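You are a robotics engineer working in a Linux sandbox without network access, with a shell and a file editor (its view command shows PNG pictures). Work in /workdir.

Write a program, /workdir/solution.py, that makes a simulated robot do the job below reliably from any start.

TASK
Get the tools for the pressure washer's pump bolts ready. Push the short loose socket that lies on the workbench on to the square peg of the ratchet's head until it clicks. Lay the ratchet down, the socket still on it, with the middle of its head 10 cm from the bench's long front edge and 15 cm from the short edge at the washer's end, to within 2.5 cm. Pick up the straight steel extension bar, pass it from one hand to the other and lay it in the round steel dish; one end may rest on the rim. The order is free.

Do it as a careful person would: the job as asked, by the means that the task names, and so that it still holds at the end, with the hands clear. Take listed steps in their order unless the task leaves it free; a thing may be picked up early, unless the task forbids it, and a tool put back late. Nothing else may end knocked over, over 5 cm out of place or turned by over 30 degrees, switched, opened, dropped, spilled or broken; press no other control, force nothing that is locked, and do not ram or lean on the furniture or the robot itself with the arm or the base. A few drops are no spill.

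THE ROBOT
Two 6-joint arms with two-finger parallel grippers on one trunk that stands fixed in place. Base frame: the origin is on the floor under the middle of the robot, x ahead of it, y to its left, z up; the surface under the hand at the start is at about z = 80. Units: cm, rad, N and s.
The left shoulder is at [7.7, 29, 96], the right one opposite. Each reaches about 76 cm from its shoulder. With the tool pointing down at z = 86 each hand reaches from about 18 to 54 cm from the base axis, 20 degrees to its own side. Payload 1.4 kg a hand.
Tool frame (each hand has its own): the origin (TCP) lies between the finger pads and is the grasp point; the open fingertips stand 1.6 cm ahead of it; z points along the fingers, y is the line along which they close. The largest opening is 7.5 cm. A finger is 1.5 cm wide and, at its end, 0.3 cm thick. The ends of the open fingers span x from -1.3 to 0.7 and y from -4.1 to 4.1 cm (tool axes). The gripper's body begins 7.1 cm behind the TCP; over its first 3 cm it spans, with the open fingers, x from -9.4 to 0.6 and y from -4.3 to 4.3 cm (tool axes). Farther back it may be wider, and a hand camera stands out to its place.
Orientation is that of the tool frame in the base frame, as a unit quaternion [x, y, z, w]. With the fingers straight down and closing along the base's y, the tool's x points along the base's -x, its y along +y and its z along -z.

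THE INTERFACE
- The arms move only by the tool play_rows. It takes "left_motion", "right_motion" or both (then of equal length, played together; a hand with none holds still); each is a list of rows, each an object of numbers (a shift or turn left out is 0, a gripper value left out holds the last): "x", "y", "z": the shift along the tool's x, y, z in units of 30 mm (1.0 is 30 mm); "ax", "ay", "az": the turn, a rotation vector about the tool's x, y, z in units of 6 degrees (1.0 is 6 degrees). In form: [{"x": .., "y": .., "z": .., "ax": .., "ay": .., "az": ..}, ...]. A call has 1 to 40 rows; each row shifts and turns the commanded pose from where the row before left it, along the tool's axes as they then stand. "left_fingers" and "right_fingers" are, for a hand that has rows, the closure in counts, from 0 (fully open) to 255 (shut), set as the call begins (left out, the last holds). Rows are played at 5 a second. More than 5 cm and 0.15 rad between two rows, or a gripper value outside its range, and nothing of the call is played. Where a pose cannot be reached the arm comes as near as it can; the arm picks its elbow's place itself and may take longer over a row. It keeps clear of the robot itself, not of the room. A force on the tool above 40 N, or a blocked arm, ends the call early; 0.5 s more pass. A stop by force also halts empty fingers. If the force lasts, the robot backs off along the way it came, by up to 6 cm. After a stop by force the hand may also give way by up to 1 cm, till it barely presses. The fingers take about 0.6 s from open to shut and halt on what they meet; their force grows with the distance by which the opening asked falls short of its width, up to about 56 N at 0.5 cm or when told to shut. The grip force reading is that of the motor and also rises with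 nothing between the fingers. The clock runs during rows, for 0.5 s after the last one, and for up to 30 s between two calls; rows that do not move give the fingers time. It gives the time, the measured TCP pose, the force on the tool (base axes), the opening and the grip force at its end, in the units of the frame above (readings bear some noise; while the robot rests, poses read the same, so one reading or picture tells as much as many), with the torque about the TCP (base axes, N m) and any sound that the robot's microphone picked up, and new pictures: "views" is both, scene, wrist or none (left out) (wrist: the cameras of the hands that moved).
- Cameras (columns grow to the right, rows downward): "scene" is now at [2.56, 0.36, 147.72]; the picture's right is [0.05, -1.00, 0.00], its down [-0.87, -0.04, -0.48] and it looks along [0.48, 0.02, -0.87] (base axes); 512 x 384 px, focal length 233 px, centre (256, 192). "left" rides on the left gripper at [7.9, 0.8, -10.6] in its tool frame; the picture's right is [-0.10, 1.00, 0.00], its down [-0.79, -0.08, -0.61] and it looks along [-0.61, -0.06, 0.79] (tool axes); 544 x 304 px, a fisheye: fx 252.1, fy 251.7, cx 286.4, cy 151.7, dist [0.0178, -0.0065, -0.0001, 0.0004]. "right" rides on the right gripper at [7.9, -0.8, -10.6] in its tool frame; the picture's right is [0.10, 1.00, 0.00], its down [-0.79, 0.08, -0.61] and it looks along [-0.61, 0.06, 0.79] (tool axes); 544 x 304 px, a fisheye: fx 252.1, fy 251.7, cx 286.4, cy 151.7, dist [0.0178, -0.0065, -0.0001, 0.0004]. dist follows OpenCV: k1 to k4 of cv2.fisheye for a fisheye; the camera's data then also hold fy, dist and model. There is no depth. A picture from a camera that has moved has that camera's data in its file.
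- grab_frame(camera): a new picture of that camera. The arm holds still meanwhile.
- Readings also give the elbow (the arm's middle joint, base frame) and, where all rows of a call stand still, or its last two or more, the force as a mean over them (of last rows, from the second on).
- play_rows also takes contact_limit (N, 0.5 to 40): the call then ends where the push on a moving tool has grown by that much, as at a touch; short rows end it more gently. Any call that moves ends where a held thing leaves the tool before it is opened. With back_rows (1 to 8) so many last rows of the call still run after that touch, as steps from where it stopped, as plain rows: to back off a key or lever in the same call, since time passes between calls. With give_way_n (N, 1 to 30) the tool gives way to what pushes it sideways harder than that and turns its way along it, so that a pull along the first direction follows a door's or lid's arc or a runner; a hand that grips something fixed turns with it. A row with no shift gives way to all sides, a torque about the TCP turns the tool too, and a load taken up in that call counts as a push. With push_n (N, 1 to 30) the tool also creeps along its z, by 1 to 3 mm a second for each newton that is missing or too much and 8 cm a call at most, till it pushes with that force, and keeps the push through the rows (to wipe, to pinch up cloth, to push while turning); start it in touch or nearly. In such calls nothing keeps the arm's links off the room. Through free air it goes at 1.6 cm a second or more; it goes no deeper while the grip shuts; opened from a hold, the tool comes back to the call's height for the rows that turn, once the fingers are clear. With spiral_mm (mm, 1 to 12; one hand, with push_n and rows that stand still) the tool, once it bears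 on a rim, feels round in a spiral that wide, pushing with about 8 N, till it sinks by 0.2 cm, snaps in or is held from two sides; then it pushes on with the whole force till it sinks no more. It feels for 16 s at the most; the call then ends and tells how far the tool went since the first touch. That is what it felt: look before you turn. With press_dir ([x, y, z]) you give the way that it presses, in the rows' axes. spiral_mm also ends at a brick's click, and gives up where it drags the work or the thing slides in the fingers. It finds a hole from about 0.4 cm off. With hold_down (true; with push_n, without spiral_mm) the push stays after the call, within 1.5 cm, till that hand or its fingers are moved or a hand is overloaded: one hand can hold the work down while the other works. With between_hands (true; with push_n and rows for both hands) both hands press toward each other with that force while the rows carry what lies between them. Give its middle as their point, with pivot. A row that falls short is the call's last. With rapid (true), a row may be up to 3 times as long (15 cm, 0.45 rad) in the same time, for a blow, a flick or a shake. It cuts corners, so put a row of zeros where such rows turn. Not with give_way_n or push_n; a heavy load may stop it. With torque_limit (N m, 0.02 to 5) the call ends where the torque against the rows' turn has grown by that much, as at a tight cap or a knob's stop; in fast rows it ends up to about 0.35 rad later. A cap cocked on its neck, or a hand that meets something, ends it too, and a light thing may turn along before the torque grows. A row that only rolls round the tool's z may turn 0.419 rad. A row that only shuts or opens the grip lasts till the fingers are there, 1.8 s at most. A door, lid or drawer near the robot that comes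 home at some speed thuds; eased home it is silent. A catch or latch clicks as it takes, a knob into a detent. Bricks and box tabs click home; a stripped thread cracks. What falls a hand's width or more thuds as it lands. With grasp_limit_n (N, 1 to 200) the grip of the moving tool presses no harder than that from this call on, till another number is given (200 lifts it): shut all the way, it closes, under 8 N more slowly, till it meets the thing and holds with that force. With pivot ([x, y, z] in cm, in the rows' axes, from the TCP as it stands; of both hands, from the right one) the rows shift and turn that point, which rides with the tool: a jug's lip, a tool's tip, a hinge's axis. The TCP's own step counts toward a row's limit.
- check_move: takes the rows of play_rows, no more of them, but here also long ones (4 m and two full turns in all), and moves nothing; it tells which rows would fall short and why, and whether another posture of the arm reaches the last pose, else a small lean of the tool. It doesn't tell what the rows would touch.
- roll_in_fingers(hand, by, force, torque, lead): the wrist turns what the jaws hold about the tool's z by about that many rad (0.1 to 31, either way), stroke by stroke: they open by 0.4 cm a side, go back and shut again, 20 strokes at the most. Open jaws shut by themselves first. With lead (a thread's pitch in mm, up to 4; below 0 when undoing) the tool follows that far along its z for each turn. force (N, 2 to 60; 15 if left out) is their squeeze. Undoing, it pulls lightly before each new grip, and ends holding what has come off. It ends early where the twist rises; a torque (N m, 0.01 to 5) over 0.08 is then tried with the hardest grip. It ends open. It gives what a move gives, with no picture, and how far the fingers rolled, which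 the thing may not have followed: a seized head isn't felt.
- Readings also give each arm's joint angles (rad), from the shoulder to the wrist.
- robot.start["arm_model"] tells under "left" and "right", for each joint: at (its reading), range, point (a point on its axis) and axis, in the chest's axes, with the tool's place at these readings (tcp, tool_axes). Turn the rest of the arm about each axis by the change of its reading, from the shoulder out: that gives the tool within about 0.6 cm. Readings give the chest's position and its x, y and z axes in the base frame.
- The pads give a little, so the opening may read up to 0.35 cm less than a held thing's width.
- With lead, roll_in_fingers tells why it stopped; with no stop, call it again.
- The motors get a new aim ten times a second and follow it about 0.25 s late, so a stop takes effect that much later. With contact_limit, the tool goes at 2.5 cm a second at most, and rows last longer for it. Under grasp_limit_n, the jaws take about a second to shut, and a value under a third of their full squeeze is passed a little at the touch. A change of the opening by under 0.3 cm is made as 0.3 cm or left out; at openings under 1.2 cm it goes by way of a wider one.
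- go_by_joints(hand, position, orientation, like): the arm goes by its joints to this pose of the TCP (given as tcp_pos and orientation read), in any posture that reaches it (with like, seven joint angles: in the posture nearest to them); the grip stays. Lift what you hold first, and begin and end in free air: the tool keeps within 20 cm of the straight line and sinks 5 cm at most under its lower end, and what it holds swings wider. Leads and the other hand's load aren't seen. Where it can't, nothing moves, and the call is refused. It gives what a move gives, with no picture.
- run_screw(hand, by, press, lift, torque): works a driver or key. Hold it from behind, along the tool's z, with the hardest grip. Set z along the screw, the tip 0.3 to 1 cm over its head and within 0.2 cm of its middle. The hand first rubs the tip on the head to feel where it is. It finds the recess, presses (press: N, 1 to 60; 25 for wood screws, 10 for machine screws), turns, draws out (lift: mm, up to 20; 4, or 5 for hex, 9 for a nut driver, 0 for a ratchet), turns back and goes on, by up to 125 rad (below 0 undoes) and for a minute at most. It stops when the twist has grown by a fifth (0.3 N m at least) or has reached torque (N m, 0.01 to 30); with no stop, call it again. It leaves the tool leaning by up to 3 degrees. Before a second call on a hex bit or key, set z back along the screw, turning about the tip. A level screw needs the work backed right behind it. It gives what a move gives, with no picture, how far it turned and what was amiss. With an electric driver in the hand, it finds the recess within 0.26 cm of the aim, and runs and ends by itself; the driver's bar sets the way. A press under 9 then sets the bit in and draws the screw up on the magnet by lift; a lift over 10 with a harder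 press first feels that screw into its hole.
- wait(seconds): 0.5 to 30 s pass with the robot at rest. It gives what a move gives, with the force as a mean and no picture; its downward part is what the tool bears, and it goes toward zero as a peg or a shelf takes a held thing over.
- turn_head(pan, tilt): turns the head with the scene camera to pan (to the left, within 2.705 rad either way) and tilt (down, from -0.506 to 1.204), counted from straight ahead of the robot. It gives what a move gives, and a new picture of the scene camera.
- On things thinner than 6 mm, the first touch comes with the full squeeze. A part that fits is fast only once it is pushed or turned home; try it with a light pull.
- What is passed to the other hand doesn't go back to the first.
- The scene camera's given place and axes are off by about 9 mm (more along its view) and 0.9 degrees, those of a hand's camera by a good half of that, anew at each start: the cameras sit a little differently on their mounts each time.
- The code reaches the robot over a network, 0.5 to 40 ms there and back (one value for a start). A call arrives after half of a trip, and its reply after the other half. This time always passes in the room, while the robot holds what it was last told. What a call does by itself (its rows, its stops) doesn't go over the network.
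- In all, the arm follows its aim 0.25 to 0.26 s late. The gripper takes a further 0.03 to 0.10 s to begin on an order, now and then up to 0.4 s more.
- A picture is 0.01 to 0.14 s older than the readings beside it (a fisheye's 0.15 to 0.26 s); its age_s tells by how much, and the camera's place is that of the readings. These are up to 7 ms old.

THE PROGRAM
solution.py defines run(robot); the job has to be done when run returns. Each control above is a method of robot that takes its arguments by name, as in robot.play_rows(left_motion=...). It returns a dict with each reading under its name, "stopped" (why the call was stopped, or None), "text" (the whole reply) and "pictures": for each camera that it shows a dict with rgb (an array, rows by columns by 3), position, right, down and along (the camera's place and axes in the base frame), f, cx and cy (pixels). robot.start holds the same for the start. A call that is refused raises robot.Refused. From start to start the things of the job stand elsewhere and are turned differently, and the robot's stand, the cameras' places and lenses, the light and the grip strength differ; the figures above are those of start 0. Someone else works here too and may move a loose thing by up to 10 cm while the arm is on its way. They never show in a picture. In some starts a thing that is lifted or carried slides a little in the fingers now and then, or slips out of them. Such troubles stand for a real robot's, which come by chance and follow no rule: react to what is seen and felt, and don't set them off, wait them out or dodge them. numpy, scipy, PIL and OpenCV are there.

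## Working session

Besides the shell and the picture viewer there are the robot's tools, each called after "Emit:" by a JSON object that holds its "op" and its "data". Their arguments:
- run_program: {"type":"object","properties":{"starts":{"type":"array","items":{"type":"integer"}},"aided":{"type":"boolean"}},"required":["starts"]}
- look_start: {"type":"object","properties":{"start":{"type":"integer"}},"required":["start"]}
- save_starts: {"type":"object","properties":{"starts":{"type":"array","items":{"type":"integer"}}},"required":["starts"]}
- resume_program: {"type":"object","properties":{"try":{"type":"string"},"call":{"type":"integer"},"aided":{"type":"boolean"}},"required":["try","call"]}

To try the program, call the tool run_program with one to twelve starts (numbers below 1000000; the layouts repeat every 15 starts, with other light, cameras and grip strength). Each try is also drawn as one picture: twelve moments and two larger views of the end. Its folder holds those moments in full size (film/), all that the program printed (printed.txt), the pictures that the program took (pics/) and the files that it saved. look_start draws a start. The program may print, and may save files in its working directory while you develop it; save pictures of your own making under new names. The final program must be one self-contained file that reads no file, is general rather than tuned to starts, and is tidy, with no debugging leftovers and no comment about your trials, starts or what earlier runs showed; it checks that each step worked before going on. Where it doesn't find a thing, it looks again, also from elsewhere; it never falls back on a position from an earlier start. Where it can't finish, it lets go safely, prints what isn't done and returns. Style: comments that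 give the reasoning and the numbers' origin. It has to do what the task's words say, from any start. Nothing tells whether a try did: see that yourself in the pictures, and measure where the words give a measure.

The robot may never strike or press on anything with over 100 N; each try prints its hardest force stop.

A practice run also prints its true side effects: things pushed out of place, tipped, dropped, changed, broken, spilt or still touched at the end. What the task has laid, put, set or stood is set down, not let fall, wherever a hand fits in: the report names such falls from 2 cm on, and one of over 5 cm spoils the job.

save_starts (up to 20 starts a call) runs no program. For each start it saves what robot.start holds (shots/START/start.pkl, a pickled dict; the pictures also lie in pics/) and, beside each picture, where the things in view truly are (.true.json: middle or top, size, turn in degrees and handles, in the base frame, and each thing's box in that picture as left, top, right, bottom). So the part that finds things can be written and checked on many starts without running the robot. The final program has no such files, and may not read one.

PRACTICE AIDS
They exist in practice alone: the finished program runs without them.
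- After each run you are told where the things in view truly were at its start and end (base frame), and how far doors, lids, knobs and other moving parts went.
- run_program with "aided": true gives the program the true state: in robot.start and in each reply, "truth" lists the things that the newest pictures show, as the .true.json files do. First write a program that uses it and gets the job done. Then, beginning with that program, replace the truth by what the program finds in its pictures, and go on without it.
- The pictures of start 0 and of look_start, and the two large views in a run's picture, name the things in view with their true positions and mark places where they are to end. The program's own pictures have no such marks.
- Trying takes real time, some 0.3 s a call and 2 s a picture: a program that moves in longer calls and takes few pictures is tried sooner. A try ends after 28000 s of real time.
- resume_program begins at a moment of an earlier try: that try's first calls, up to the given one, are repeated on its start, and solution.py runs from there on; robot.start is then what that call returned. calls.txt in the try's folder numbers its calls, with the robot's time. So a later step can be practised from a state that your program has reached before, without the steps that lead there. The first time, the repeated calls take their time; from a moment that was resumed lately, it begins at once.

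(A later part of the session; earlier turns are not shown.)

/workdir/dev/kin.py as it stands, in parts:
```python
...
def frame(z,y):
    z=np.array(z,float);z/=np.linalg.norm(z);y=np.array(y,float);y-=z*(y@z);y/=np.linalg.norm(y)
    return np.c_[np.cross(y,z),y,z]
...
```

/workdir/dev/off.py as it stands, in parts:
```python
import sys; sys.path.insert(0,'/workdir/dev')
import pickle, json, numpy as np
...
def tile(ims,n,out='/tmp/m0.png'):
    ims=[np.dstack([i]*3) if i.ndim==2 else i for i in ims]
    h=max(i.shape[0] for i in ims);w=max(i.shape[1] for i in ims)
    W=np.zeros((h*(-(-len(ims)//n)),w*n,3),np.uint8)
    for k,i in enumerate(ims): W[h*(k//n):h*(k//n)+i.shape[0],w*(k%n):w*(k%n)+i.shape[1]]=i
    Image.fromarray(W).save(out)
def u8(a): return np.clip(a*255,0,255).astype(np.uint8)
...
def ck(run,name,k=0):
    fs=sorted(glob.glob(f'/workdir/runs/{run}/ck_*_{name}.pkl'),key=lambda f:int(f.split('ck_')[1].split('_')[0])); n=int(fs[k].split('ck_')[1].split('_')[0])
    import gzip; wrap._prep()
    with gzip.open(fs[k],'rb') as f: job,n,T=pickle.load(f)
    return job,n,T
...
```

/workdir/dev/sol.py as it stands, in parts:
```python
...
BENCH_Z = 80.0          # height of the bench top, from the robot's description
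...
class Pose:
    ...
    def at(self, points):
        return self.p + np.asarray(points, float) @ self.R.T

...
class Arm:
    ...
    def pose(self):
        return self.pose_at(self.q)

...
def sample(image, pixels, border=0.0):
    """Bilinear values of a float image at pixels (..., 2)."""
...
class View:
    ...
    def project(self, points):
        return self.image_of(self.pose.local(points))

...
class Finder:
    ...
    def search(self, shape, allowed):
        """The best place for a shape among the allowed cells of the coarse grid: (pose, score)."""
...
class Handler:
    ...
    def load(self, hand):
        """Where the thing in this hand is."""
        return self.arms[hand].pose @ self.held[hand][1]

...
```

Emit:
{"op": "run_program", "data": {"starts": [15015,27316,33002,48513,52009,61730,70566,84322,91148,105924,222220,318851]}}

```text
start 15015: the program ran to its end; ended at 312 s after 137 calls; force stops 0; side effects: none; picture: runs/043_start15015/film.png
truly, at the start (base frame, cm): ratchet middle [46.1, 7.4, 81.6], turned -90.0 degrees; workbench top [68.2, -47.4, 80.0], turned -90.0 degrees; extension bar middle [31.8, -18.8, 80.7], turned -91.0 degrees; steel parts dish middle [49.0, -17.0, 82.1], turned -90.0 degrees; socket middle [35.0, 0.0, 81.3], turned -90.0 degrees; right washer wheel middle [68.5, -16.4, 95.3], turned to 0.0 degrees (shut 0.0, open 360.0)
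truly, at the end (base frame, cm): ratchet middle [33.6, 18.3, 81.6], turned -62.0 degrees; workbench top [68.2, -47.4, 80.0], turned -90.0 degrees; extension bar middle [47.1, -17.2, 83.7], turned 120.0 degrees; steel parts dish middle [49.0, -17.0, 82.1], turned -90.0 degrees; socket middle [36.8, 10.8, 83.3], turned -61.0 degrees; spanner middle [57.5, -47.0, 80.4], turned -86.0 degrees
truly, parts that move: right washer wheel turns from 0 (shut) to 360 (open) degrees: 0 at the start, 0 to 0 on the way, 0 at the end; old pump inlet nut turns from 0 (shut) to 360 (open) degrees: -0 at the start, -0 to -0 on the way, -0 at the end; right engine lug slides from 0 (shut) to 0 (open) mm: 0 at the start, 0 to 0 on the way, 0 at the end; oil filler neck slides from 0 (shut) to 0 (open) mm: -0 at the start, -0 to -0 on the way, -0 at the end

start 27316: the program ran to its end; ended at 771 s after 284 calls; force stops 0; side effects: none; picture: runs/043_start27316/film.png
truly, at the start (base frame, cm): ratchet middle [47.8, 12.6, 81.6], turned -90.0 degrees; extension bar middle [36.9, -13.8, 80.7], turned -91.0 degrees; steel parts dish middle [54.0, -12.0, 82.1], turned -90.0 degrees; socket middle [40.0, 5.0, 81.3], turned -90.0 degrees; pump bolt middle [69.5, 18.8, 80.6], turned -138.0 degrees
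truly, at the end (base frame, cm): ratchet middle [38.4, 23.6, 81.6], turned -61.0 degrees; workbench top [73.2, -42.3, 80.0], turned -90.0 degrees; extension bar middle [41.1, -26.3, 80.8], turned 92.0 degrees; steel parts dish middle [61.1, -16.8, 82.1], turned -96.0 degrees; socket middle [41.7, 16.3, 83.3], turned -61.0 degrees; spanner middle [62.5, -42.0, 80.4], turned -86.0 degrees
truly, parts that move: right washer wheel turns from 0 (shut) to 360 (open) degrees: 0 at the start, 0 to 0 on the way, 0 at the end; old pump inlet nut turns from 0 (shut) to 360 (open) degrees: -0 at the start, -0 to -0 on the way, -0 at the end; right engine lug slides from 0 (shut) to 0 (open) mm: 0 at the start, 0 to 0 on the way, 0 at the end

start 33002: the program ran to its end; ended at 321 s after 131 calls; force stops 0; side effects: none; picture: runs/043_start33002/film.png
truly, at the start (base frame, cm): ratchet middle [48.3, 4.9, 81.6], turned -90.0 degrees; workbench top [73.2, -47.4, 80.0], turned -90.0 degrees; extension bar middle [36.8, -18.8, 80.7], turned -91.0 degrees; steel parts dish middle [54.0, -17.0, 82.1], turned -90.0 degrees; socket middle [40.0, 0.0, 81.3], turned -90.0 degrees; right washer wheel middle [73.5, -16.4, 95.3], turned to 0.0 degrees (shut 0.0, open 360.0)
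truly, at the end (base frame, cm): ratchet middle [38.5, 18.5, 81.6], turned -62.0 degrees; workbench top [73.2, -47.4, 80.0], turned -90.0 degrees; extension bar middle [52.3, -17.1, 83.7], turned 119.0 degrees; steel parts dish middle [54.0, -17.0, 82.1], turned -90.0 degrees; socket middle [41.7, 11.1, 83.3], turned -61.0 degrees; spanner middle [62.5, -47.0, 80.4], turned -86.0 degrees
truly, parts that move: right washer wheel turns from 0 (shut) to 360 (open) degrees: 0 at the start, 0 to 0 on the way, 0 at the end; old pump inlet nut turns from 0 (shut) to 360 (open) degrees: -0 at the start, -0 to -0 on the way, -0 at the end; right engine lug slides from 0 (shut) to 0 (open) mm: 0 at the start, 0 to 0 on the way, 0 at the end

start 48513: the program ran to its end; ended at 322 s after 126 calls; force stops 0; side effects: none; picture: runs/043_start48513/film.png
truly, at the start (base frame, cm): ratchet middle [52.5, -0.6, 81.6], turned -90.0 degrees; workbench top [78.2, -52.4, 80.0], turned -90.0 degrees; extension bar middle [41.8, -23.8, 80.7], turned -91.0 degrees; steel parts dish middle [59.0, -22.0, 82.1], turned -90.0 degrees; socket middle [45.0, -5.0, 81.3], turned -90.0 degrees
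truly, at the end (base frame, cm): ratchet middle [43.3, 13.5, 81.6], turned -61.0 degrees; workbench top [78.2, -52.4, 80.0], turned -90.0 degrees; extension bar middle [57.4, -22.0, 83.7], turned 115.0 degrees; steel parts dish middle [59.0, -22.0, 82.1], turned -90.0 degrees; socket middle [46.7, 6.1, 83.3], turned -61.0 degrees
truly, parts that move: right washer wheel turns from 0 (shut) to 360 (open) degrees: 0 at the start, 0 to 0 on the way, 0 at the end; old pump inlet nut turns from 0 (shut) to 360 (open) degrees: -0 at the start, -0 to -0 on the way, -0 at the end; right engine lug slides from 0 (shut) to 0 (open) mm: 0 at the start, 0 to 0 on the way, 0 at the end

start 52009: the program ran to its end; ended at 325 s after 128 calls; force stops 0; side effects: none; picture: runs/043_start52009/film.png
truly, at the start (base frame, cm): ratchet middle [52.2, 7.4, 81.6], turned -90.0 degrees; workbench top [73.2, -47.4, 80.0], turned -90.0 degrees; extension bar middle [36.8, -18.8, 80.7], turned -91.0 degrees; steel parts dish middle [54.0, -17.0, 82.1], turned -90.0 degrees; socket middle [40.0, 0.0, 81.3], turned -90.0 degrees; right washer wheel middle [73.5, -16.4, 95.3], turned to 0.0 degrees (shut 0.0, open 360.0); pump bolt middle [69.5, 13.8, 80.6], turned -138.0 degrees
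truly, at the end (base frame, cm): ratchet middle [38.4, 18.4, 81.6], turned -61.0 degrees; workbench top [73.2, -47.4, 80.0], turned -90.0 degrees; extension bar middle [52.5, -17.0, 83.7], turned 118.0 degrees; steel parts dish middle [54.0, -17.0, 82.1], turned -90.0 degrees; socket middle [41.7, 11.0, 83.3], turned -60.0 degrees; spanner middle [62.5, -47.0, 80.4], turned -86.0 degrees
truly, parts that move: right washer wheel turns from 0 (shut) to 360 (open) degrees: 0 at the start, 0 to 0 on the way, 0 at the end; old pump inlet nut turns from 0 (shut) to 360 (open) degrees: -0 at the start, -0 to -0 on the way, -0 at the end; right engine lug slides from 0 (shut) to 0 (open) mm: 0 at the start, 0 to 0 on the way, 0 at the end

start 61730: the program ran to its end; ended at 318 s after 129 calls; force stops 0; side effects: none; picture: runs/043_start61730/film.png
truly, at the start (base frame, cm): ratchet middle [46.3, 4.4, 81.6], turned -90.0 degrees; workbench top [73.2, -52.4, 80.0], turned -90.0 degrees; extension bar middle [36.8, -23.8, 80.7], turned -91.0 degrees; steel parts dish middle [54.0, -22.0, 82.1], turned -90.0 degrees; socket middle [40.0, -5.0, 81.3], turned -90.0 degrees; right washer wheel middle [73.5, -21.4, 95.3], turned to 0.0 degrees (shut 0.0, open 360.0)
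truly, at the end (base frame, cm): ratchet middle [38.4, 13.3, 81.6], turned -61.0 degrees; workbench top [73.2, -52.4, 80.0], turned -90.0 degrees; extension bar middle [52.0, -22.0, 83.6], turned -176.0 degrees; steel parts dish middle [54.0, -22.0, 82.1], turned -90.0 degrees; socket middle [41.8, 5.9, 83.3], turned -61.0 degrees
truly, parts that move: right washer wheel turns from 0 (shut) to 360 (open) degrees: 0 at the start, 0 to 0 on the way, 0 at the end; old pump inlet nut turns from 0 (shut) to 360 (open) degrees: -0 at the start, -0 to -0 on the way, -0 at the end; right engine lug slides from 0 (shut) to 0 (open) mm: 0 at the start, 0 to 0 on the way, 0 at the end

start 70566: the program ran to its end; ended at 414 s after 155 calls; force stops 0; side effects: none; picture: runs/043_start70566/film.png
truly, at the start (base frame, cm): ratchet middle [44.9, 9.5, 81.6], turned -90.0 degrees; workbench top [68.2, -42.4, 80.0], turned -90.0 degrees; extension bar middle [31.8, -13.8, 80.7], turned -91.0 degrees; steel parts dish middle [49.0, -12.0, 82.1], turned -90.0 degrees; socket middle [35.0, 5.0, 81.3], turned -90.0 degrees; pump bolt middle [64.5, 18.8, 80.6], turned -138.0 degrees; right washer wheel middle [68.5, -11.4, 95.3], turned to 0.0 degrees (shut 0.0, open 360.0)
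truly, at the end (base frame, cm): ratchet middle [33.7, 23.8, 81.6], turned -60.0 degrees; workbench top [68.2, -42.4, 80.0], turned -90.0 degrees; extension bar middle [47.5, -12.1, 83.7], turned 120.0 degrees; steel parts dish middle [49.0, -12.0, 82.1], turned -90.0 degrees; socket middle [37.1, 16.5, 83.3], turned -60.0 degrees; spanner middle [57.5, -42.0, 80.4], turned -86.0 degrees
truly, parts that move: right washer wheel turns from 0 (shut) to 360 (open) degrees: 0 at the start, 0 to 0 on the way, 0 at the end; old pump inlet nut turns from 0 (shut) to 360 (open) degrees: -0 at the start, -0 to -0 on the way, -0 at the end; right engine lug slides from 0 (shut) to 0 (open) mm: 0 at the start, 0 to 0 on the way, 0 at the end

start 84322: the program ran to its end; ended at 321 s after 119 calls; force stops 0; side effects: none; picture: runs/043_start84322/film.png
truly, at the start (base frame, cm): ratchet middle [55.9, 6.1, 81.6], turned -90.0 degrees; workbench top [78.2, -47.4, 80.0], turned -90.0 degrees; extension bar middle [41.8, -18.8, 80.7], turned -91.0 degrees; steel parts dish middle [59.0, -17.0, 82.1], turned -90.0 degrees; socket middle [45.0, 0.0, 81.3], turned -90.0 degrees
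truly, at the end (base frame, cm): ratchet middle [43.4, 18.5, 81.6], turned -60.0 degrees; workbench top [78.2, -47.4, 80.0], turned -90.0 degrees; extension bar middle [56.9, -17.3, 83.7], turned 116.0 degrees; steel parts dish middle [59.0, -17.0, 82.1], turned -90.0 degrees; socket middle [46.9, 11.2, 83.3], turned -61.0 degrees
truly, parts that move: right washer wheel turns from 0 (shut) to 360 (open) degrees: 0 at the start, 0 to 0 on the way, 0 at the end; old pump inlet nut turns from 0 (shut) to 360 (open) degrees: -0 at the start, -0 to -0 on the way, -0 at the end; right engine lug slides from 0 (shut) to 0 (open) mm: 0 at the start, 0 to 0 on the way, 0 at the end; oil filler neck slides from 0 (shut) to 0 (open) mm: -0 at the start, -0 to -0 on the way, -0 at the end

start 91148: the program ran to its end; ended at 317 s after 125 calls; force stops 0; side effects: none; picture: runs/043_start91148/film.png
truly, at the start (base frame, cm): ratchet middle [45.1, 4.1, 81.6], turned -90.0 degrees; workbench top [73.2, -47.4, 80.0], turned -90.0 degrees; extension bar middle [36.8, -18.8, 80.7], turned -91.0 degrees; steel parts dish middle [54.0, -17.0, 82.1], turned -90.0 degrees; socket middle [40.0, 0.0, 81.3], turned -90.0 degrees; right washer wheel middle [73.5, -16.4, 95.3], turned to 0.0 degrees (shut 0.0, open 360.0); pump bolt middle [69.5, 13.8, 80.6], turned -138.0 degrees
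truly, at the end (base frame, cm): ratchet middle [38.1, 18.6, 81.6], turned -61.0 degrees; workbench top [73.2, -47.4, 80.0], turned -90.0 degrees; extension bar middle [52.5, -17.0, 83.7], turned 118.0 degrees; steel parts dish middle [54.0, -17.0, 82.1], turned -90.0 degrees; socket middle [41.6, 11.3, 83.3], turned -60.0 degrees; spanner middle [62.5, -47.0, 80.4], turned -86.0 degrees
truly, parts that move: right washer wheel turns from 0 (shut) to 360 (open) degrees: 0 at the start, 0 to 0 on the way, 0 at the end; old pump inlet nut turns from 0 (shut) to 360 (open) degrees: -0 at the start, -0 to -0 on the way, -0 at the end

start 105924: the program ran to its end; ended at 315 s after 125 calls; force stops 0; side effects: none; picture: runs/043_start105924/film.png
truly, at the start (base frame, cm): ratchet middle [53.0, 2.3, 81.6], turned -90.0 degrees; workbench top [73.2, -52.4, 80.0], turned -90.0 degrees; extension bar middle [36.8, -23.8, 80.7], turned -91.0 degrees; steel parts dish middle [54.0, -22.0, 82.1], turned -90.0 degrees; socket middle [40.0, -5.0, 81.3], turned -90.0 degrees; right washer wheel middle [73.5, -21.4, 95.3], turned to 0.0 degrees (shut 0.0, open 360.0)
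truly, at the end (base frame, cm): ratchet middle [38.2, 13.5, 81.6], turned -60.0 degrees; workbench top [73.2, -52.4, 80.0], turned -90.0 degrees; extension bar middle [52.3, -21.9, 83.8], turned 132.0 degrees; steel parts dish middle [54.0, -22.0, 82.1], turned -90.0 degrees; socket middle [41.6, 6.1, 83.3], turned -60.0 degrees; spanner middle [62.5, -52.0, 80.4], turned -86.0 degrees
truly, parts that move: right washer wheel turns from 0 (shut) to 360 (open) degrees: 0 at the start, 0 to 0 on the way, 0 at the end; old pump inlet nut turns from 0 (shut) to 360 (open) degrees: -0 at the start, -0 to -0 on the way, -0 at the end; right engine lug slides from 0 (shut) to 0 (open) mm: 0 at the start, 0 to 0 on the way, 0 at the end

start 222220: the program ran to its end; ended at 367 s after 134 calls; force stops 0; side effects: none; picture: runs/043_start222220/film.png
truly, at the start (base frame, cm): ratchet middle [45.2, 14.8, 81.6], turned -90.0 degrees; workbench top [73.2, -42.4, 80.0], turned -90.0 degrees; extension bar middle [36.8, -13.8, 80.7], turned -91.0 degrees; steel parts dish middle [54.0, -12.0, 82.1], turned -90.0 degrees; socket middle [40.0, 5.0, 81.3], turned -90.0 degrees
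truly, at the end (base frame, cm): ratchet middle [38.1, 23.5, 81.6], turned -61.0 degrees; workbench top [73.2, -42.4, 80.0], turned -90.0 degrees; extension bar middle [52.6, -12.2, 83.7], turned 118.0 degrees; steel parts dish middle [54.0, -12.0, 82.1], turned -90.0 degrees; socket middle [41.5, 16.1, 83.3], turned -61.0 degrees
truly, parts that move: right washer wheel turns from 0 (shut) to 360 (open) degrees: 0 at the start, 0 to 0 on the way, 0 at the end; old pump inlet nut turns from 0 (shut) to 360 (open) degrees: -0 at the start, -0 to -0 on the way, -0 at the end; right engine lug slides from 0 (shut) to 0 (open) mm: 0 at the start, 0 to 0 on the way, 0 at the end

start 318851: the program ran to its end; ended at 313 s after 126 calls; force stops 0; side effects: none; picture: runs/043_start318851/film.png
truly, at the start (base frame, cm): ratchet middle [43.5, 3.9, 81.6], turned -90.0 degrees; workbench top [73.2, -47.4, 80.0], turned -90.0 degrees; extension bar middle [36.8, -18.8, 80.7], turned -91.0 degrees; steel parts dish middle [54.0, -17.0, 82.1], turned -90.0 degrees; socket middle [40.0, 0.0, 81.3], turned -90.0 degrees; pump bolt middle [69.5, 13.8, 80.6], turned -138.0 degrees; right washer wheel middle [73.5, -16.4, 95.3], turned to 0.0 degrees (shut 0.0, open 360.0)
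truly, at the end (base frame, cm): ratchet middle [38.8, 18.3, 81.6], turned -62.0 degrees; workbench top [73.2, -47.4, 80.0], turned -90.0 degrees; extension bar middle [52.7, -16.9, 83.7], turned 118.0 degrees; steel parts dish middle [54.0, -17.0, 82.1], turned -90.0 degrees; socket middle [42.0, 10.9, 83.3], turned -61.0 degrees; spanner middle [62.5, -47.0, 80.4], turned -86.0 degrees
truly, parts that move: right washer wheel turns from 0 (shut) to 360 (open) degrees: 0 at the start, 0 to 0 on the way, 0 at the end; old pump inlet nut turns from 0 (shut) to 360 (open) degrees: -0 at the start, -0 to -0 on the way, -0 at the end; right engine lug slides from 0 (shut) to 0 (open) mm: 0 at the start, 0 to 0 on the way, 0 at the end
```

```bash
cd /workdir; grep -v "slide \[" runs/043_start27316/dev.txt | cut -c1-200; for s in 70566 222220; do echo == $s; grep -v "slide \[" runs/043_start$s/dev.txt | cut -c1-160 | grep -v check_move | head -75; done
```

```text
#16 calibrated [[58, 117, 173, 223, 265, 270], [204, 292, 317, 229, 322, 237]] 0.24
#16 stock dish [ 53.64 -13.06  80.  ] 0.0 0.39
#16 stock ratchet [47.99 10.71 80.  ] -91.5 0.72
#16 stock extension bar [ 36.95 -14.62  80.  ] -5.0 0.75
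#16 stock socket [39.96  4.26 80.  ] 0.0 0.81
#16 >>> look_round t 46.3
   [#17 grab_frame] taken
   [#26 grab_frame] taken
#26 stock dish [47.29 30.54 80.  ] 0.0 0.17
#26 stock ratchet [48.02 10.54 80.  ] -92.0 0.68
#26 stock extension bar [ 36.98 -14.72  80.  ] -5.75 0.76
#26 stock socket [40.    4.16 80.  ] 0.0 0.81
#26 >>> fit_socket_on t 104.4
#27 locate socket [40.    4.14 80.  ] 0.0 0.86 []
   [#28 check_move] every row is in reach
#29 last look socket rise 3.0 shift [0.09 0.09 0.  ] 0.82 []
#33 grasped 1.86 [-0.01  0.05  0.1 ] []
#34 socket in hand [ 0.17 -0.    2.46] [0.25 0.   2.46] 0.86
#34 carry right rise 1.5
#36 >>> take_ratchet t 137.6
#37 locate ratchet [48.09 10.55 80.  ] -90.75 0.74 []
   [#38 check_move] every row is in reach
#39 last look ratchet rise 3.0 shift [-0.09  0.    0.  ] 0.68 []
#43 grasped 1.16 [0.1  0.03 0.15] []
#43 carry left rise 1.5
#51 set down left [ 1.16 -0.63 -0.06] [0.9 0.9 7.1]
#51 >>> find_head t 170.3
#55 head [40.5   0.32 82.61] 16.3 [(array([40.35,  0.72, 82.15]), np.float32(1.39), np.float64(16.3)), (array([40.35,  0.72, 82.15]), np.float32(1.39), np.float64(15.8))] -78.87 []
#59 socket in hand [0.25 0.   2.46] [0.27 0.   2.46] 0.81
#60 landed 0.01 [40.32  0.86 82.15] lag [-0.21  0.19  0.41]
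#66 push 10 0 0.77 [-8.3 -5.8  9.4] []
   [#67 play_rows] heard: snap
#67 push 20 0 1.46 [-10.9  -7.8  19.2] []
#68 push 1 0 1.16 [1.4 1.4 5.7] []
#72 >>> lay_ratchet t 224.2
#72 carry left rise 1.5
#81 set down left [ 0.46 -0.02 -0.1 ] [-1.2  0.3  2. ]
#85 locate ratchet [39.12 22.63 80.  ] -61.88 0.73 []
#85 laid [-0.34 -0.13 -0.  ] []
#85 >>> look_round t 249.3
   [#87 grab_frame] taken
   [#96 grab_frame] taken
#96 stock dish [47.69 30.68 80.  ] 0.0 0.16
#96 stock ratchet [39.43 22.02 80.  ] -63.0 0.56
#96 stock extension bar [ 36.98 -14.69  80.  ] -5.75 0.75
#96 >>> fetch_bar t 286.6
#97 locate extension bar [ 37.27 -14.77  80.  ] -6.0 0.79 []
   [#98 check_move] every row is in reach
#99 last look extension bar rise 3.0 shift [-0.   -0.05  0.  ] 0.82 []
#107 grasped 1.1 [ 0.12 -0.39  0.17] []
#107 bar grip: slant 30.58 -5.93 [-4.86  0.01  1.79]
#107 >>> pass_bar t 320.3
#107 offer 8 32 6.0
   [#112 grab_frame] taken
#112 bar slide left 11.7 -0.66
#113 bar tip left -1.69 0.64 []
#117 both 1.13 1.1 [-2.2 -1.2  0.1] [0.2 0.4 0.7] [ 2.27 -0.26  0.84] []
#121 >>> lay_bar t 356.0
   [#122 grab_frame] taken
#122 bar slide right 9.5 -0.24
#123 bar tip right -2.34 0.57 []
Setback: the dish is not to be seen.
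#123 >>> clear_hands t 358.6
   [#124 check_move] every row is in reach
#124 carry right rise 1.5
#130 set down right [0.59 0.44 0.81] [ 0.7 -0.7  6.7]
#134 >>> look_round t 384.0
   [#135 grab_frame] taken
   [#144 grab_frame] taken
#144 stock dish [40.62 31.26 80.  ] 0.0 0.13
#144 stock ratchet [39.37 22.01 80.  ] -62.75 0.61
#144 stock extension bar [40.52 -4.47 80.  ] -179.63 0.71
#145 locate extension bar [40.56 -4.38 80.  ] 178.38 0.69 []
   [#146 check_move] every row is in reach
#147 last look extension bar rise 3.0 shift [-0.   -0.15  0.  ] 0.56 []
#152 grasped 1.13 [0.28 0.34 0.03] []
#152 bar grip: slant 30.57 -1.69 [-4.75 -0.01  1.79]
#155 >>> lay_bar t 449.8
   [#156 grab_frame] taken
#156 bar slide right 0.0 -12.25
#157 bar tip right 3.55 0.64 []
Setback: the dish is not to be seen.
#157 >>> clear_hands t 452.3
   [#158 check_move] every row is in reach
#158 carry right rise 1.5
#165 set down right [0.14 0.05 0.07] [-1.2 -0.4  7.5]
#169 >>> look_round t 472.8
   [#170 grab_frame] taken
   [#179 grab_frame] taken
#179 stock dish [51.06 28.48 80.  ] 0.0 0.17
#179 stock ratchet [39.32 21.95 80.  ] -63.5 0.54
#179 stock extension bar [40.72 -9.27 80.  ] -179.5 0.69
#180 locate extension bar [40.8  -9.12 80.  ] 179.0 0.68 []
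   [#181 check_move] every row is in reach
#182 last look extension bar rise 3.0 shift [-0.   -0.17  0.  ] 0.58 []
#188 grasped 1.1 [0.31 0.17 0.05] []
#188 bar grip: slant 30.78 -0.75 [-4.72 -0.01  1.79]
#190 >>> lay_bar t 537.5
   [#191 grab_frame] taken
#191 bar slide right 0.0 -12.22
#192 bar tip right 1.63 0.65 []
Setback: the dish is not to be seen.
#192 >>> clear_hands t 540.0
   [#193 check_move] every row is in reach
#193 carry right rise 1.5
#199 set down right [0.25 0.17 0.01] [-0.8  2.2  7.3]
#203 >>> look_round t 559.1
   [#204 grab_frame] taken
   [#213 grab_frame] taken
#213 stock dish [47.11 30.46 80.  ] 0.0 0.16
#213 stock ratchet [39.39 21.9  80.  ] -63.0 0.56
#213 stock extension bar [ 40.64 -15.18  80.  ] -179.12 0.63
#214 locate extension bar [ 40.71 -15.07  80.  ] 178.75 0.63 []
   [#215 check_move] every row is in reach
#216 last look extension bar rise 3.0 shift [-0.   -0.09  0.  ] 0.62 []
#221 grasped 1.1 [ 0.13  0.   -0.07] []
#221 bar grip: slant 30.32 -1.34 [-4.9   0.    1.79]
#223 >>> lay_bar t 618.5
   [#224 grab_frame] taken
#224 bar slide right 0.0 -12.4
#225 bar tip right 0.86 0.69 []
Setback: the dish is not to be seen.
#225 >>> clear_hands t 621.0
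   [#226 check_move] every row is in reach
#226 carry right rise 1.5
#233 set down right [ 0.17  0.06 -0.1 ] [-4.3  1.1 11.7]
#237 >>> look_round t 640.8
   [#238 grab_frame] taken
   [#247 grab_frame] taken
#247 stock dish [40.44 31.4  80.  ] 0.0 0.12
#247 stock ratchet [39.38 21.95 80.  ] -62.88 0.62
#247 stock extension bar [ 40.26 -21.22  80.  ] -178.88 0.59
#248 locate extension bar [ 40.29 -21.2   80.  ] 179.25 0.6 []
   [#249 check_move] every row is in reach
#250 last look extension bar rise 3.0 shift [0.   0.02 0.  ] 0.6 []
#256 grasped 1.1 [ 0.16 -0.01 -0.2 ] []
#256 bar grip: slant 30.29 -0.83 [-4.86  0.    1.79]
#258 >>> lay_bar t 701.3
   [#259 grab_frame] taken
#259 bar slide right 0.0 -12.36
#260 bar tip right 3.49 0.68 []
Setback: the dish is not to be seen.
#260 >>> clear_hands t 703.7
   [#261 check_move] every row is in reach
#261 carry right rise 1.5
#268 set down right [ 0.2   0.01 -0.04] [-4.3 -0.1 12.5]
#272 >>> look_round t 723.4
   [#273 grab_frame] taken
   [#282 grab_frame] taken
#282 stock dish [47.06 30.6  80.  ] 0.0 0.17
#282 stock ratchet [39.42 21.97 80.  ] -62.88 0.57
#282 stock extension bar [ 40.29 -27.31  80.  ] -179.12 0.58
#283 locate ratchet [39.34 22.42 80.  ] -62.25 0.72 []
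#283 laid [-0.52  0.1  -0.  ] []
#283 >>> clear_hands t 764.1
Not done: lay the extension bar in the dish.
calls 284 real time 1512 cpu 222
== 70566
#16 calibrated [[60, 117, 179, 244, 293, 259], [294, 299, 306, 293, 323, 312]] 0.23
#16 stock dish [ 49.24 -10.62  80.  ] 0.0 0.64
#16 stock ratchet [44.45  9.77 80.  ] -88.12 0.69
#16 stock extension bar [ 32.77 -13.12  80.  ] -1.75 0.73
#16 stock socket [34.6   5.92 80.  ] 0.0 0.82
#16 >>> look_round t 47.6
   [#17 grab_frame] taken
#17 still there dish 0.44 0.27
#17 still there ratchet 0.52 0.1
#17 still there extension bar 0.5 0.47
#17 still there socket 0.52 0.29
#17 >>> fit_socket_on t 47.6
#18 locate socket [34.66  6.06 80.  ] 0.0 0.83 []
#20 last look socket rise 3.0 shift [-0.04 -0.02  0.  ] 0.79 []
#25 grasped 1.89 [ 0.04 -0.01 -0.03] []
#26 socket in hand [0.04 0.   2.3 ] [0.04 0.   2.3 ] 0.92
#26 carry right rise 1.5
#28 >>> take_ratchet t 98.6
#29 locate ratchet [44.48  9.75 80.  ] -87.38 0.76 []
#31 last look ratchet rise 3.0 shift [-0.13 -0.01  0.  ] 0.72 []
#36 grasped 1.18 [-0.02  0.03 -0.1 ] []
#36 carry left rise 1.5
#44 set down left [ 1.3  -0.89  0.05] [-0.4  1.2  9.6]
#44 >>> find_head t 132.5
#48 head [35.36  1.7  82.92] 16.38 [(array([35.56,  2.08, 82.15]), np.float32(1.46), np.float64(10.0)), (array([35.56,  2.09, 82.15]), np.float32(1.46), np.floa
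#51 socket in hand [0.04 0.   2.3 ] [ 0.06 -0.    2.3 ] 0.89
#52 landed -0.06 [35.45  2.18 82.14] lag [-0.13 -0.23  0.02]
#56 push 10 0 0.59 [-2.  -1.1 12.1] []
   [#57 play_rows] heard: snap
#57 push 20 0 1.3 [-5.7 -3.  19.7] []
#58 push 1 0 1.1 [0.1 0.3 5.5] []
#62 >>> lay_ratchet t 180.8
#62 carry left rise 1.5
Setback: the left hand cannot reach [30.9 25.3 81.7].
#71 >>> clear_hands t 195.7
#72 carry left rise 1.5
#78 set down left [ 0.77 -0.18  0.23] [-0.1 -0.5  1.7]
#82 >>> look_round t 214.9
   [#83 grab_frame] taken
   [#92 grab_frame] taken
#92 stock dish [ 49.24 -10.38  80.  ] 0.0 0.69
#92 stock ratchet [34.66 20.21 80.  ] -77.0 0.71
#92 stock extension bar [ 32.71 -12.96  80.  ] -2.75 0.71
#93 locate ratchet [34.73 20.3  80.  ] -76.5 0.71 []
#93 laid [-0.62  4.54 -0.  ] []
#93 >>> take_ratchet t 257.1
#94 locate ratchet [34.75 20.24 80.  ] -76.38 0.72 []
#96 last look ratchet rise 3.0 shift [-0.1  -0.02  0.  ] 0.69 []
#101 grasped 1.18 [0.01 0.06 0.03] []
#101 >>> lay_ratchet t 278.4
#101 carry left rise 1.5
#108 set down left [ 0.72 -0.12  0.15] [0.2 2.2 3. ]
#112 locate ratchet [32.86 24.64 80.  ] -57.38 0.74 []
#112 laid [-0.7  -0.65 -0.  ] []
#112 >>> look_round t 298.8
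   [#114 grab_frame] taken
#114 still there dish 0.44 0.19
#114 still there ratchet 0.55 0.58
#114 still there extension bar 0.47 0.46
#114 >>> fetch_bar t 308.4
#115 locate extension bar [ 33.05 -12.88  80.  ] -2.38 0.81 []
#117 last look extension bar rise 3.0 shift [-0.   -0.01  0.  ] 0.85 []
#122 grasped 1.11 [ 0.08 -0.1   0.08] []
#122 bar grip: slant 30.22 -2.12 [-4.94  0.01  1.79]
#122 >>> pass_bar t 334.3
#122 offer 8 32 6.0
   [#126 grab_frame] taken
#126 bar slide left 11.7 -0.74
#127 bar tip left -0.32 0.64 []
#134 both 1.11 1.11 [0.4 0.1 1.2] [-1.1  0.1  1.1] [2.1  0.02 0.94] []
#138 >>> lay_bar t 370.5
   [#139 grab_frame] taken
#139 bar slide right 9.5 -0.25
#140 bar tip right -2.34 0.64 []
#141 locate dish [ 49.02 -10.47  80.  ] 0.0 0.7 []
== 222220
#16 calibrated [[56, 108, 161, 200, 253, 235], [8, 123, 0, 0, 0, 0]] 0.27
Setback: the hands' pictures do not match the head's.
#16 >>> clear_hands t 47.4
#32 calibrated [[52, 97, 163, 220, 266, 255], [184, 254, 228, 264, 250, 164]] 0.26
#32 stock dish [ 54.96 -10.14  80.  ] 0.0 0.65
#32 stock ratchet [45.02 15.38 80.  ] -87.5 0.73
#32 stock extension bar [ 38.42 -12.8   80.  ] -1.12 0.72
#32 stock socket [40.16  6.34 80.  ] 0.0 0.74
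#32 >>> look_round t 104.9
   [#33 grab_frame] taken
#33 still there dish 0.48 0.23
#33 still there ratchet 0.51 0.11
#33 still there extension bar 0.5 0.54
#33 still there socket 0.52 0.07
#33 >>> fit_socket_on t 104.9
#34 locate socket [40.12  6.28 80.  ] 0.0 0.85 []
#36 last look socket rise 3.0 shift [0.04 0.09 0.  ] 0.87 []
#40 grasped 1.86 [ 0.05 -0.    0.1 ] []
#41 socket in hand [ 0.55 -0.    2.34] [0.47 0.   2.36] 0.75
#41 carry right rise 1.5
#44 >>> take_ratchet t 150.8
#45 locate ratchet [45.16 15.25 80.  ] -86.62 0.72 []
#47 last look ratchet rise 3.0 shift [-0.01 -0.    0.  ] 0.72 []
#51 grasped 1.17 [-0.08  0.05 -0.07] []
#51 carry left rise 1.5
#58 set down left [ 1.21 -0.74  0.1 ] [-1.5  0.6  8.7]
#58 >>> find_head t 182.2
#62 head [40.87  2.28 82.79] 15.71 [(array([40.87,  2.75, 82.15]), np.float32(1.48), np.float64(16.6)), (array([40.87,  2.75, 82.15]), np.float32(1.48), np.floa
#66 socket in hand [0.47 0.   2.36] [0.47 0.   2.36] 0.95
#67 landed -0.03 [40.87  2.81 82.16] lag [ 0.29 -0.4  -0.66]
#71 push 10 0 0.59 [-7.6 -5.1 10.4] []
   [#72 play_rows] heard: snap
#72 push 20 0 1.47 [-10.7  -6.1  18.3] []
#73 push 1 0 1.29 [0.1 0.9 6.5] []
#77 >>> lay_ratchet t 229.4
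#77 carry left rise 1.5
#86 set down left [ 0.47 -0.04  0.06] [-1.6 -1.   5.3]
#90 locate ratchet [37.94 24.45 80.  ] -58.0 0.71 []
#90 laid [-0.29  0.03 -0.  ] []
#90 >>> look_round t 253.1
   [#92 grab_frame] taken
#92 still there dish 0.48 0.23
#92 still there ratchet 0.54 0.49
#92 still there extension bar 0.49 0.54
#92 >>> fetch_bar t 260.6
#93 locate extension bar [ 38.82 -12.84  80.  ] -2.13 0.76 []
#95 last look extension bar rise 3.0 shift [-0.01 -0.14  0.  ] 0.84 []
#103 grasped 1.1 [ 0.23 -0.4   0.33] []
#103 bar grip: slant 30.93 -2.1 [-4.78  0.02  1.79]
#103 >>> pass_bar t 286.8
#103 offer 8 32 6.0
   [#108 grab_frame] taken
#108 bar slide left 11.1 -1.18
#109 bar tip left -0.44 0.57 []
#113 both 1.13 1.1 [-2.7 -1.7  0.5] [-0.9  0.5  1. ] [ 2.92 -0.13  0.73] []
#117 >>> lay_bar t 321.1
   [#118 grab_frame] taken
#118 bar slide right 10.1 -0.3
#119 bar tip right -1.23 0.62 []
#120 locate dish [ 54.78 -10.22  80.  ] 0.0 0.67 []
#120 bar tip right -1.24 0.65 []
#121 dish goal [ 50.34 -11.    84.29] 0.73 [ 0.96  0.19 -0.23]
#126 set down right [0.59 0.25 0.33] [2.3 1.2 2.6]
#126 []
#130 locate dish [ 54.96 -10.24  80.  ] 0.0 0.57 []
#130 in dish 0.59 []
#131 >>> look_round t 355.1
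   [#132 grab_frame] taken
#132 still there dish 0.49 0.32
#132 still there ratchet 0.54 0.53
#133 locate ratchet [38.01 24.48 80.  ] -58.0 0.7 []
#133 laid [-0.36  0.01 -0.  ] []
#133 >>> clear_hands t 359.3
The job is done.
calls 134 real time 742 cpu 92
```

View /workdir/runs/043_start27316/film.png

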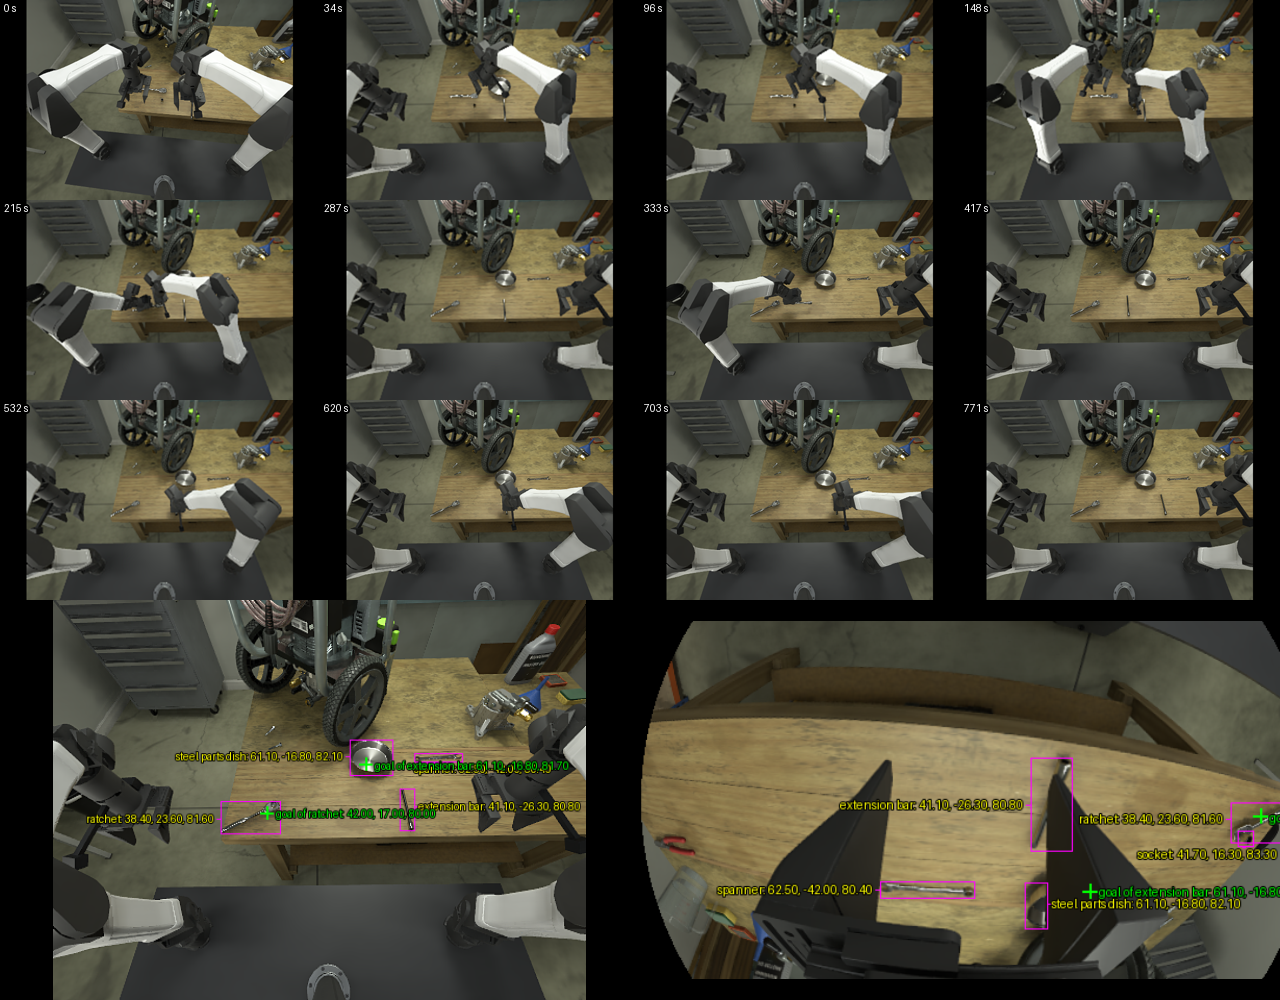

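```bash
cd /workdir; python - <<'E'
import json,glob
seen={}
for f in glob.glob('shots/*/pics/*.true.json')+glob.glob('start0/pics/*.true.json'):
    if '/0/' not in f and 'start0' not in f: continue
    d=json.load(open(f)); 
    for t in (d if isinstance(d,list) else d.get('things',d)): 
        if t['name'] not in seen: seen[t['name']]=1; print(t)
E
ls runs/043_start27316/pics | grep png | head -40 | tr '\n' ' '
cat > /tmp/scan.py <<'E'
import glob,re,numpy as np
n=0
for f in sorted(glob.glob('runs/0[2-4]*/dev.txt')):
    P={}; held=set()
    txt=open(f).read()
    if 'calibrated' not in txt: continue
    n+=1
    for l in txt.split('\n'):
        m=re.search(r'(stock|locate) ([a-z ]+?) \[(.*?)\] \S+ (\S+)',l)
        if m:
            p=np.array(m.group(3).split(),float); nm=m.group(2); sc=float(m.group(4))
            if m.group(1)=='stock' and nm not in P:
                if sc<{'dish':.55,'socket':.68,'ratchet':.6,'extension bar':.6}[nm]: print(f,'low',l[:80])
                P[nm]=p
            elif nm in P and nm not in held:
                if np.linalg.norm(p-P[nm])>1.5: print(f,'moved',l[:80],P[nm])
                held.add(nm)
print(n)
E
python /tmp/scan.py
```

```text
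{'name': 'ratchet', 'centre': [46.1, 7.4, 81.6], 'size': [19.8, 3.3, 2.9], 'yaw': -90.0, 'tilt': 23, 'foot_top_z': [79.4, 83.7], 'box': [212, 169, 270, 179]}
{'name': 'workbench', 'top': [68.2, -47.4, 80.0], 'size': [147.3, 81.5], 'yaw': -90.0}
{'name': 'extension bar', 'centre': [31.8, -18.8, 80.7], 'size': [1.8, 1.7, 15.0], 'yaw': -91.0, 'tilt': 91, 'foot_top_z': [79.4, 82.1], 'box': [318, 194, 324, 240]}
{'name': 'steel parts dish', 'centre': [49.0, -17.0, 82.1], 'size': [15.0, 14.6, 4.2], 'yaw': -90.0, 'tilt': 0, 'foot_top_z': [80.0, 84.2], 'box': [292, 152, 333, 186]}
{'name': 'socket', 'centre': [35.0, 0.0, 81.3], 'size': [2.0, 2.0, 2.7], 'yaw': -90.0, 'tilt': 0, 'foot_top_z': [80.0, 82.7], 'box': [258, 199, 265, 208]}
{'name': 'right washer wheel', 'centre': [68.5, -16.4, 95.3], 'moves': 'turns', 'axis': [-0.7, -0.71, 0.02], 'pivot': [68.5, -16.4, 95.3], 'now': 0.0, 'shut_open': [0.0, 360.0], 'box': [280, 45, 352, 138]}
{'name': 'pump bolt', 'centre': [64.5, 13.8, 80.6], 'size': [1.7, 1.7, 5.4], 'yaw': -138.0, 'tilt': 84, 'foot_top_z': [79.3, 81.9]}
000_left.png 000_right.png 000_scene.png 002_scene.png 003_left.png 004_left.png 006_left.png 007_left.png 009_left.png 010_left.png 013_right.png 015_right.png 016_right.png 018_right.png 019_right.png 021_right.png 024_scene.png 025_left.png 026_left.png 028_left.png 031_right.png 032_right.png 034_right.png 037_scene.png 038_right.png 041_right.png 047_right.png 051_left.png 054_left.png 072_right.png 073_right.png 078_right.png 079_right.png 080_right.png 081_right.png 082_right.png 084_right.png 108_left.png 111_scene.png 112_left.png runs/037_start407/dev.txt low #16 stock dish [ 52.86 -18.76  80.  ] 0.0 0.35
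runs/037_start407/dev.txt moved #114 stock dish [ 53.4  -25.72  80.  ] 0.0 0.64 [ 52.86 -18.76  80.  ]
runs/043_start27316/dev.txt low #16 stock dish [ 53.64 -13.06  80.  ] 0.0 0.39
runs/043_start27316/dev.txt moved #26 stock dish [47.29 30.54 80.  ] 0.0 0.17 [ 53.64 -13.06  80.  ]
64
```

```bash
cd /workdir; cat > /tmp/carve.py <<'E'
import sys; sys.path.insert(0,'/workdir/dev')
from off import *
import time
ims=[]
for run in sys.argv[1:]:
    job,n,T=ck(run,'fit_socket_on')
    S=job.body.survey; b=S.bench
    D,W=np.mgrid[0:50:0.5,0:75:0.5]
    for h in (3,8,15,22):
        P=b.frame.at(np.stack([D,-W,h+0*D],-1))
        cnt=np.zeros(D.shape)
        for v in S.views:
            if not(v.tied or v is S.scene): continue
            way=P-v.pose.p
            ok=way[...,2]<-1
            hit=v.pose.p+way*((BENCH_Z-v.pose.p[2])/np.minimum(way[...,2:],-1))
            wood=cv2.erode((v.wood*v.clear).astype(np.float32),np.ones((3,3)))
            cnt+=(sample(wood,v.project(P))>0.9)
        im=np.dstack([u8(cnt/4)]*3); im[cnt==0]=(120,0,0)
        im=cv2.resize(im[::-1],None,fx=2.4,fy=2.4,interpolation=cv2.INTER_NEAREST)
        cv2.line(im,(0,int((50-27)*4.8)),(400,int((50-27)*4.8)),(0,255,0))
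        s=np.sqrt(max(15.3**2-(15.3-h)**2,0))
        cv2.line(im,(int((43.4-0.7*s)*4.8),int((50-41.5+0.71*s)*4.8)),(int((43.4+0.7*s)*4.8),int((50-41.5-0.71*s)*4.8)),(0,200,255),2)
        cv2.putText(im,f'{run[4:]} h{h}',(3,230),0,0.45,(255,255,0))
        ims.append(im)
tile(ims,4)
E
python /tmp/carve.py 043_start27316 043_start48513 043_start15015 043_start222220
```

```text
(no output)
```

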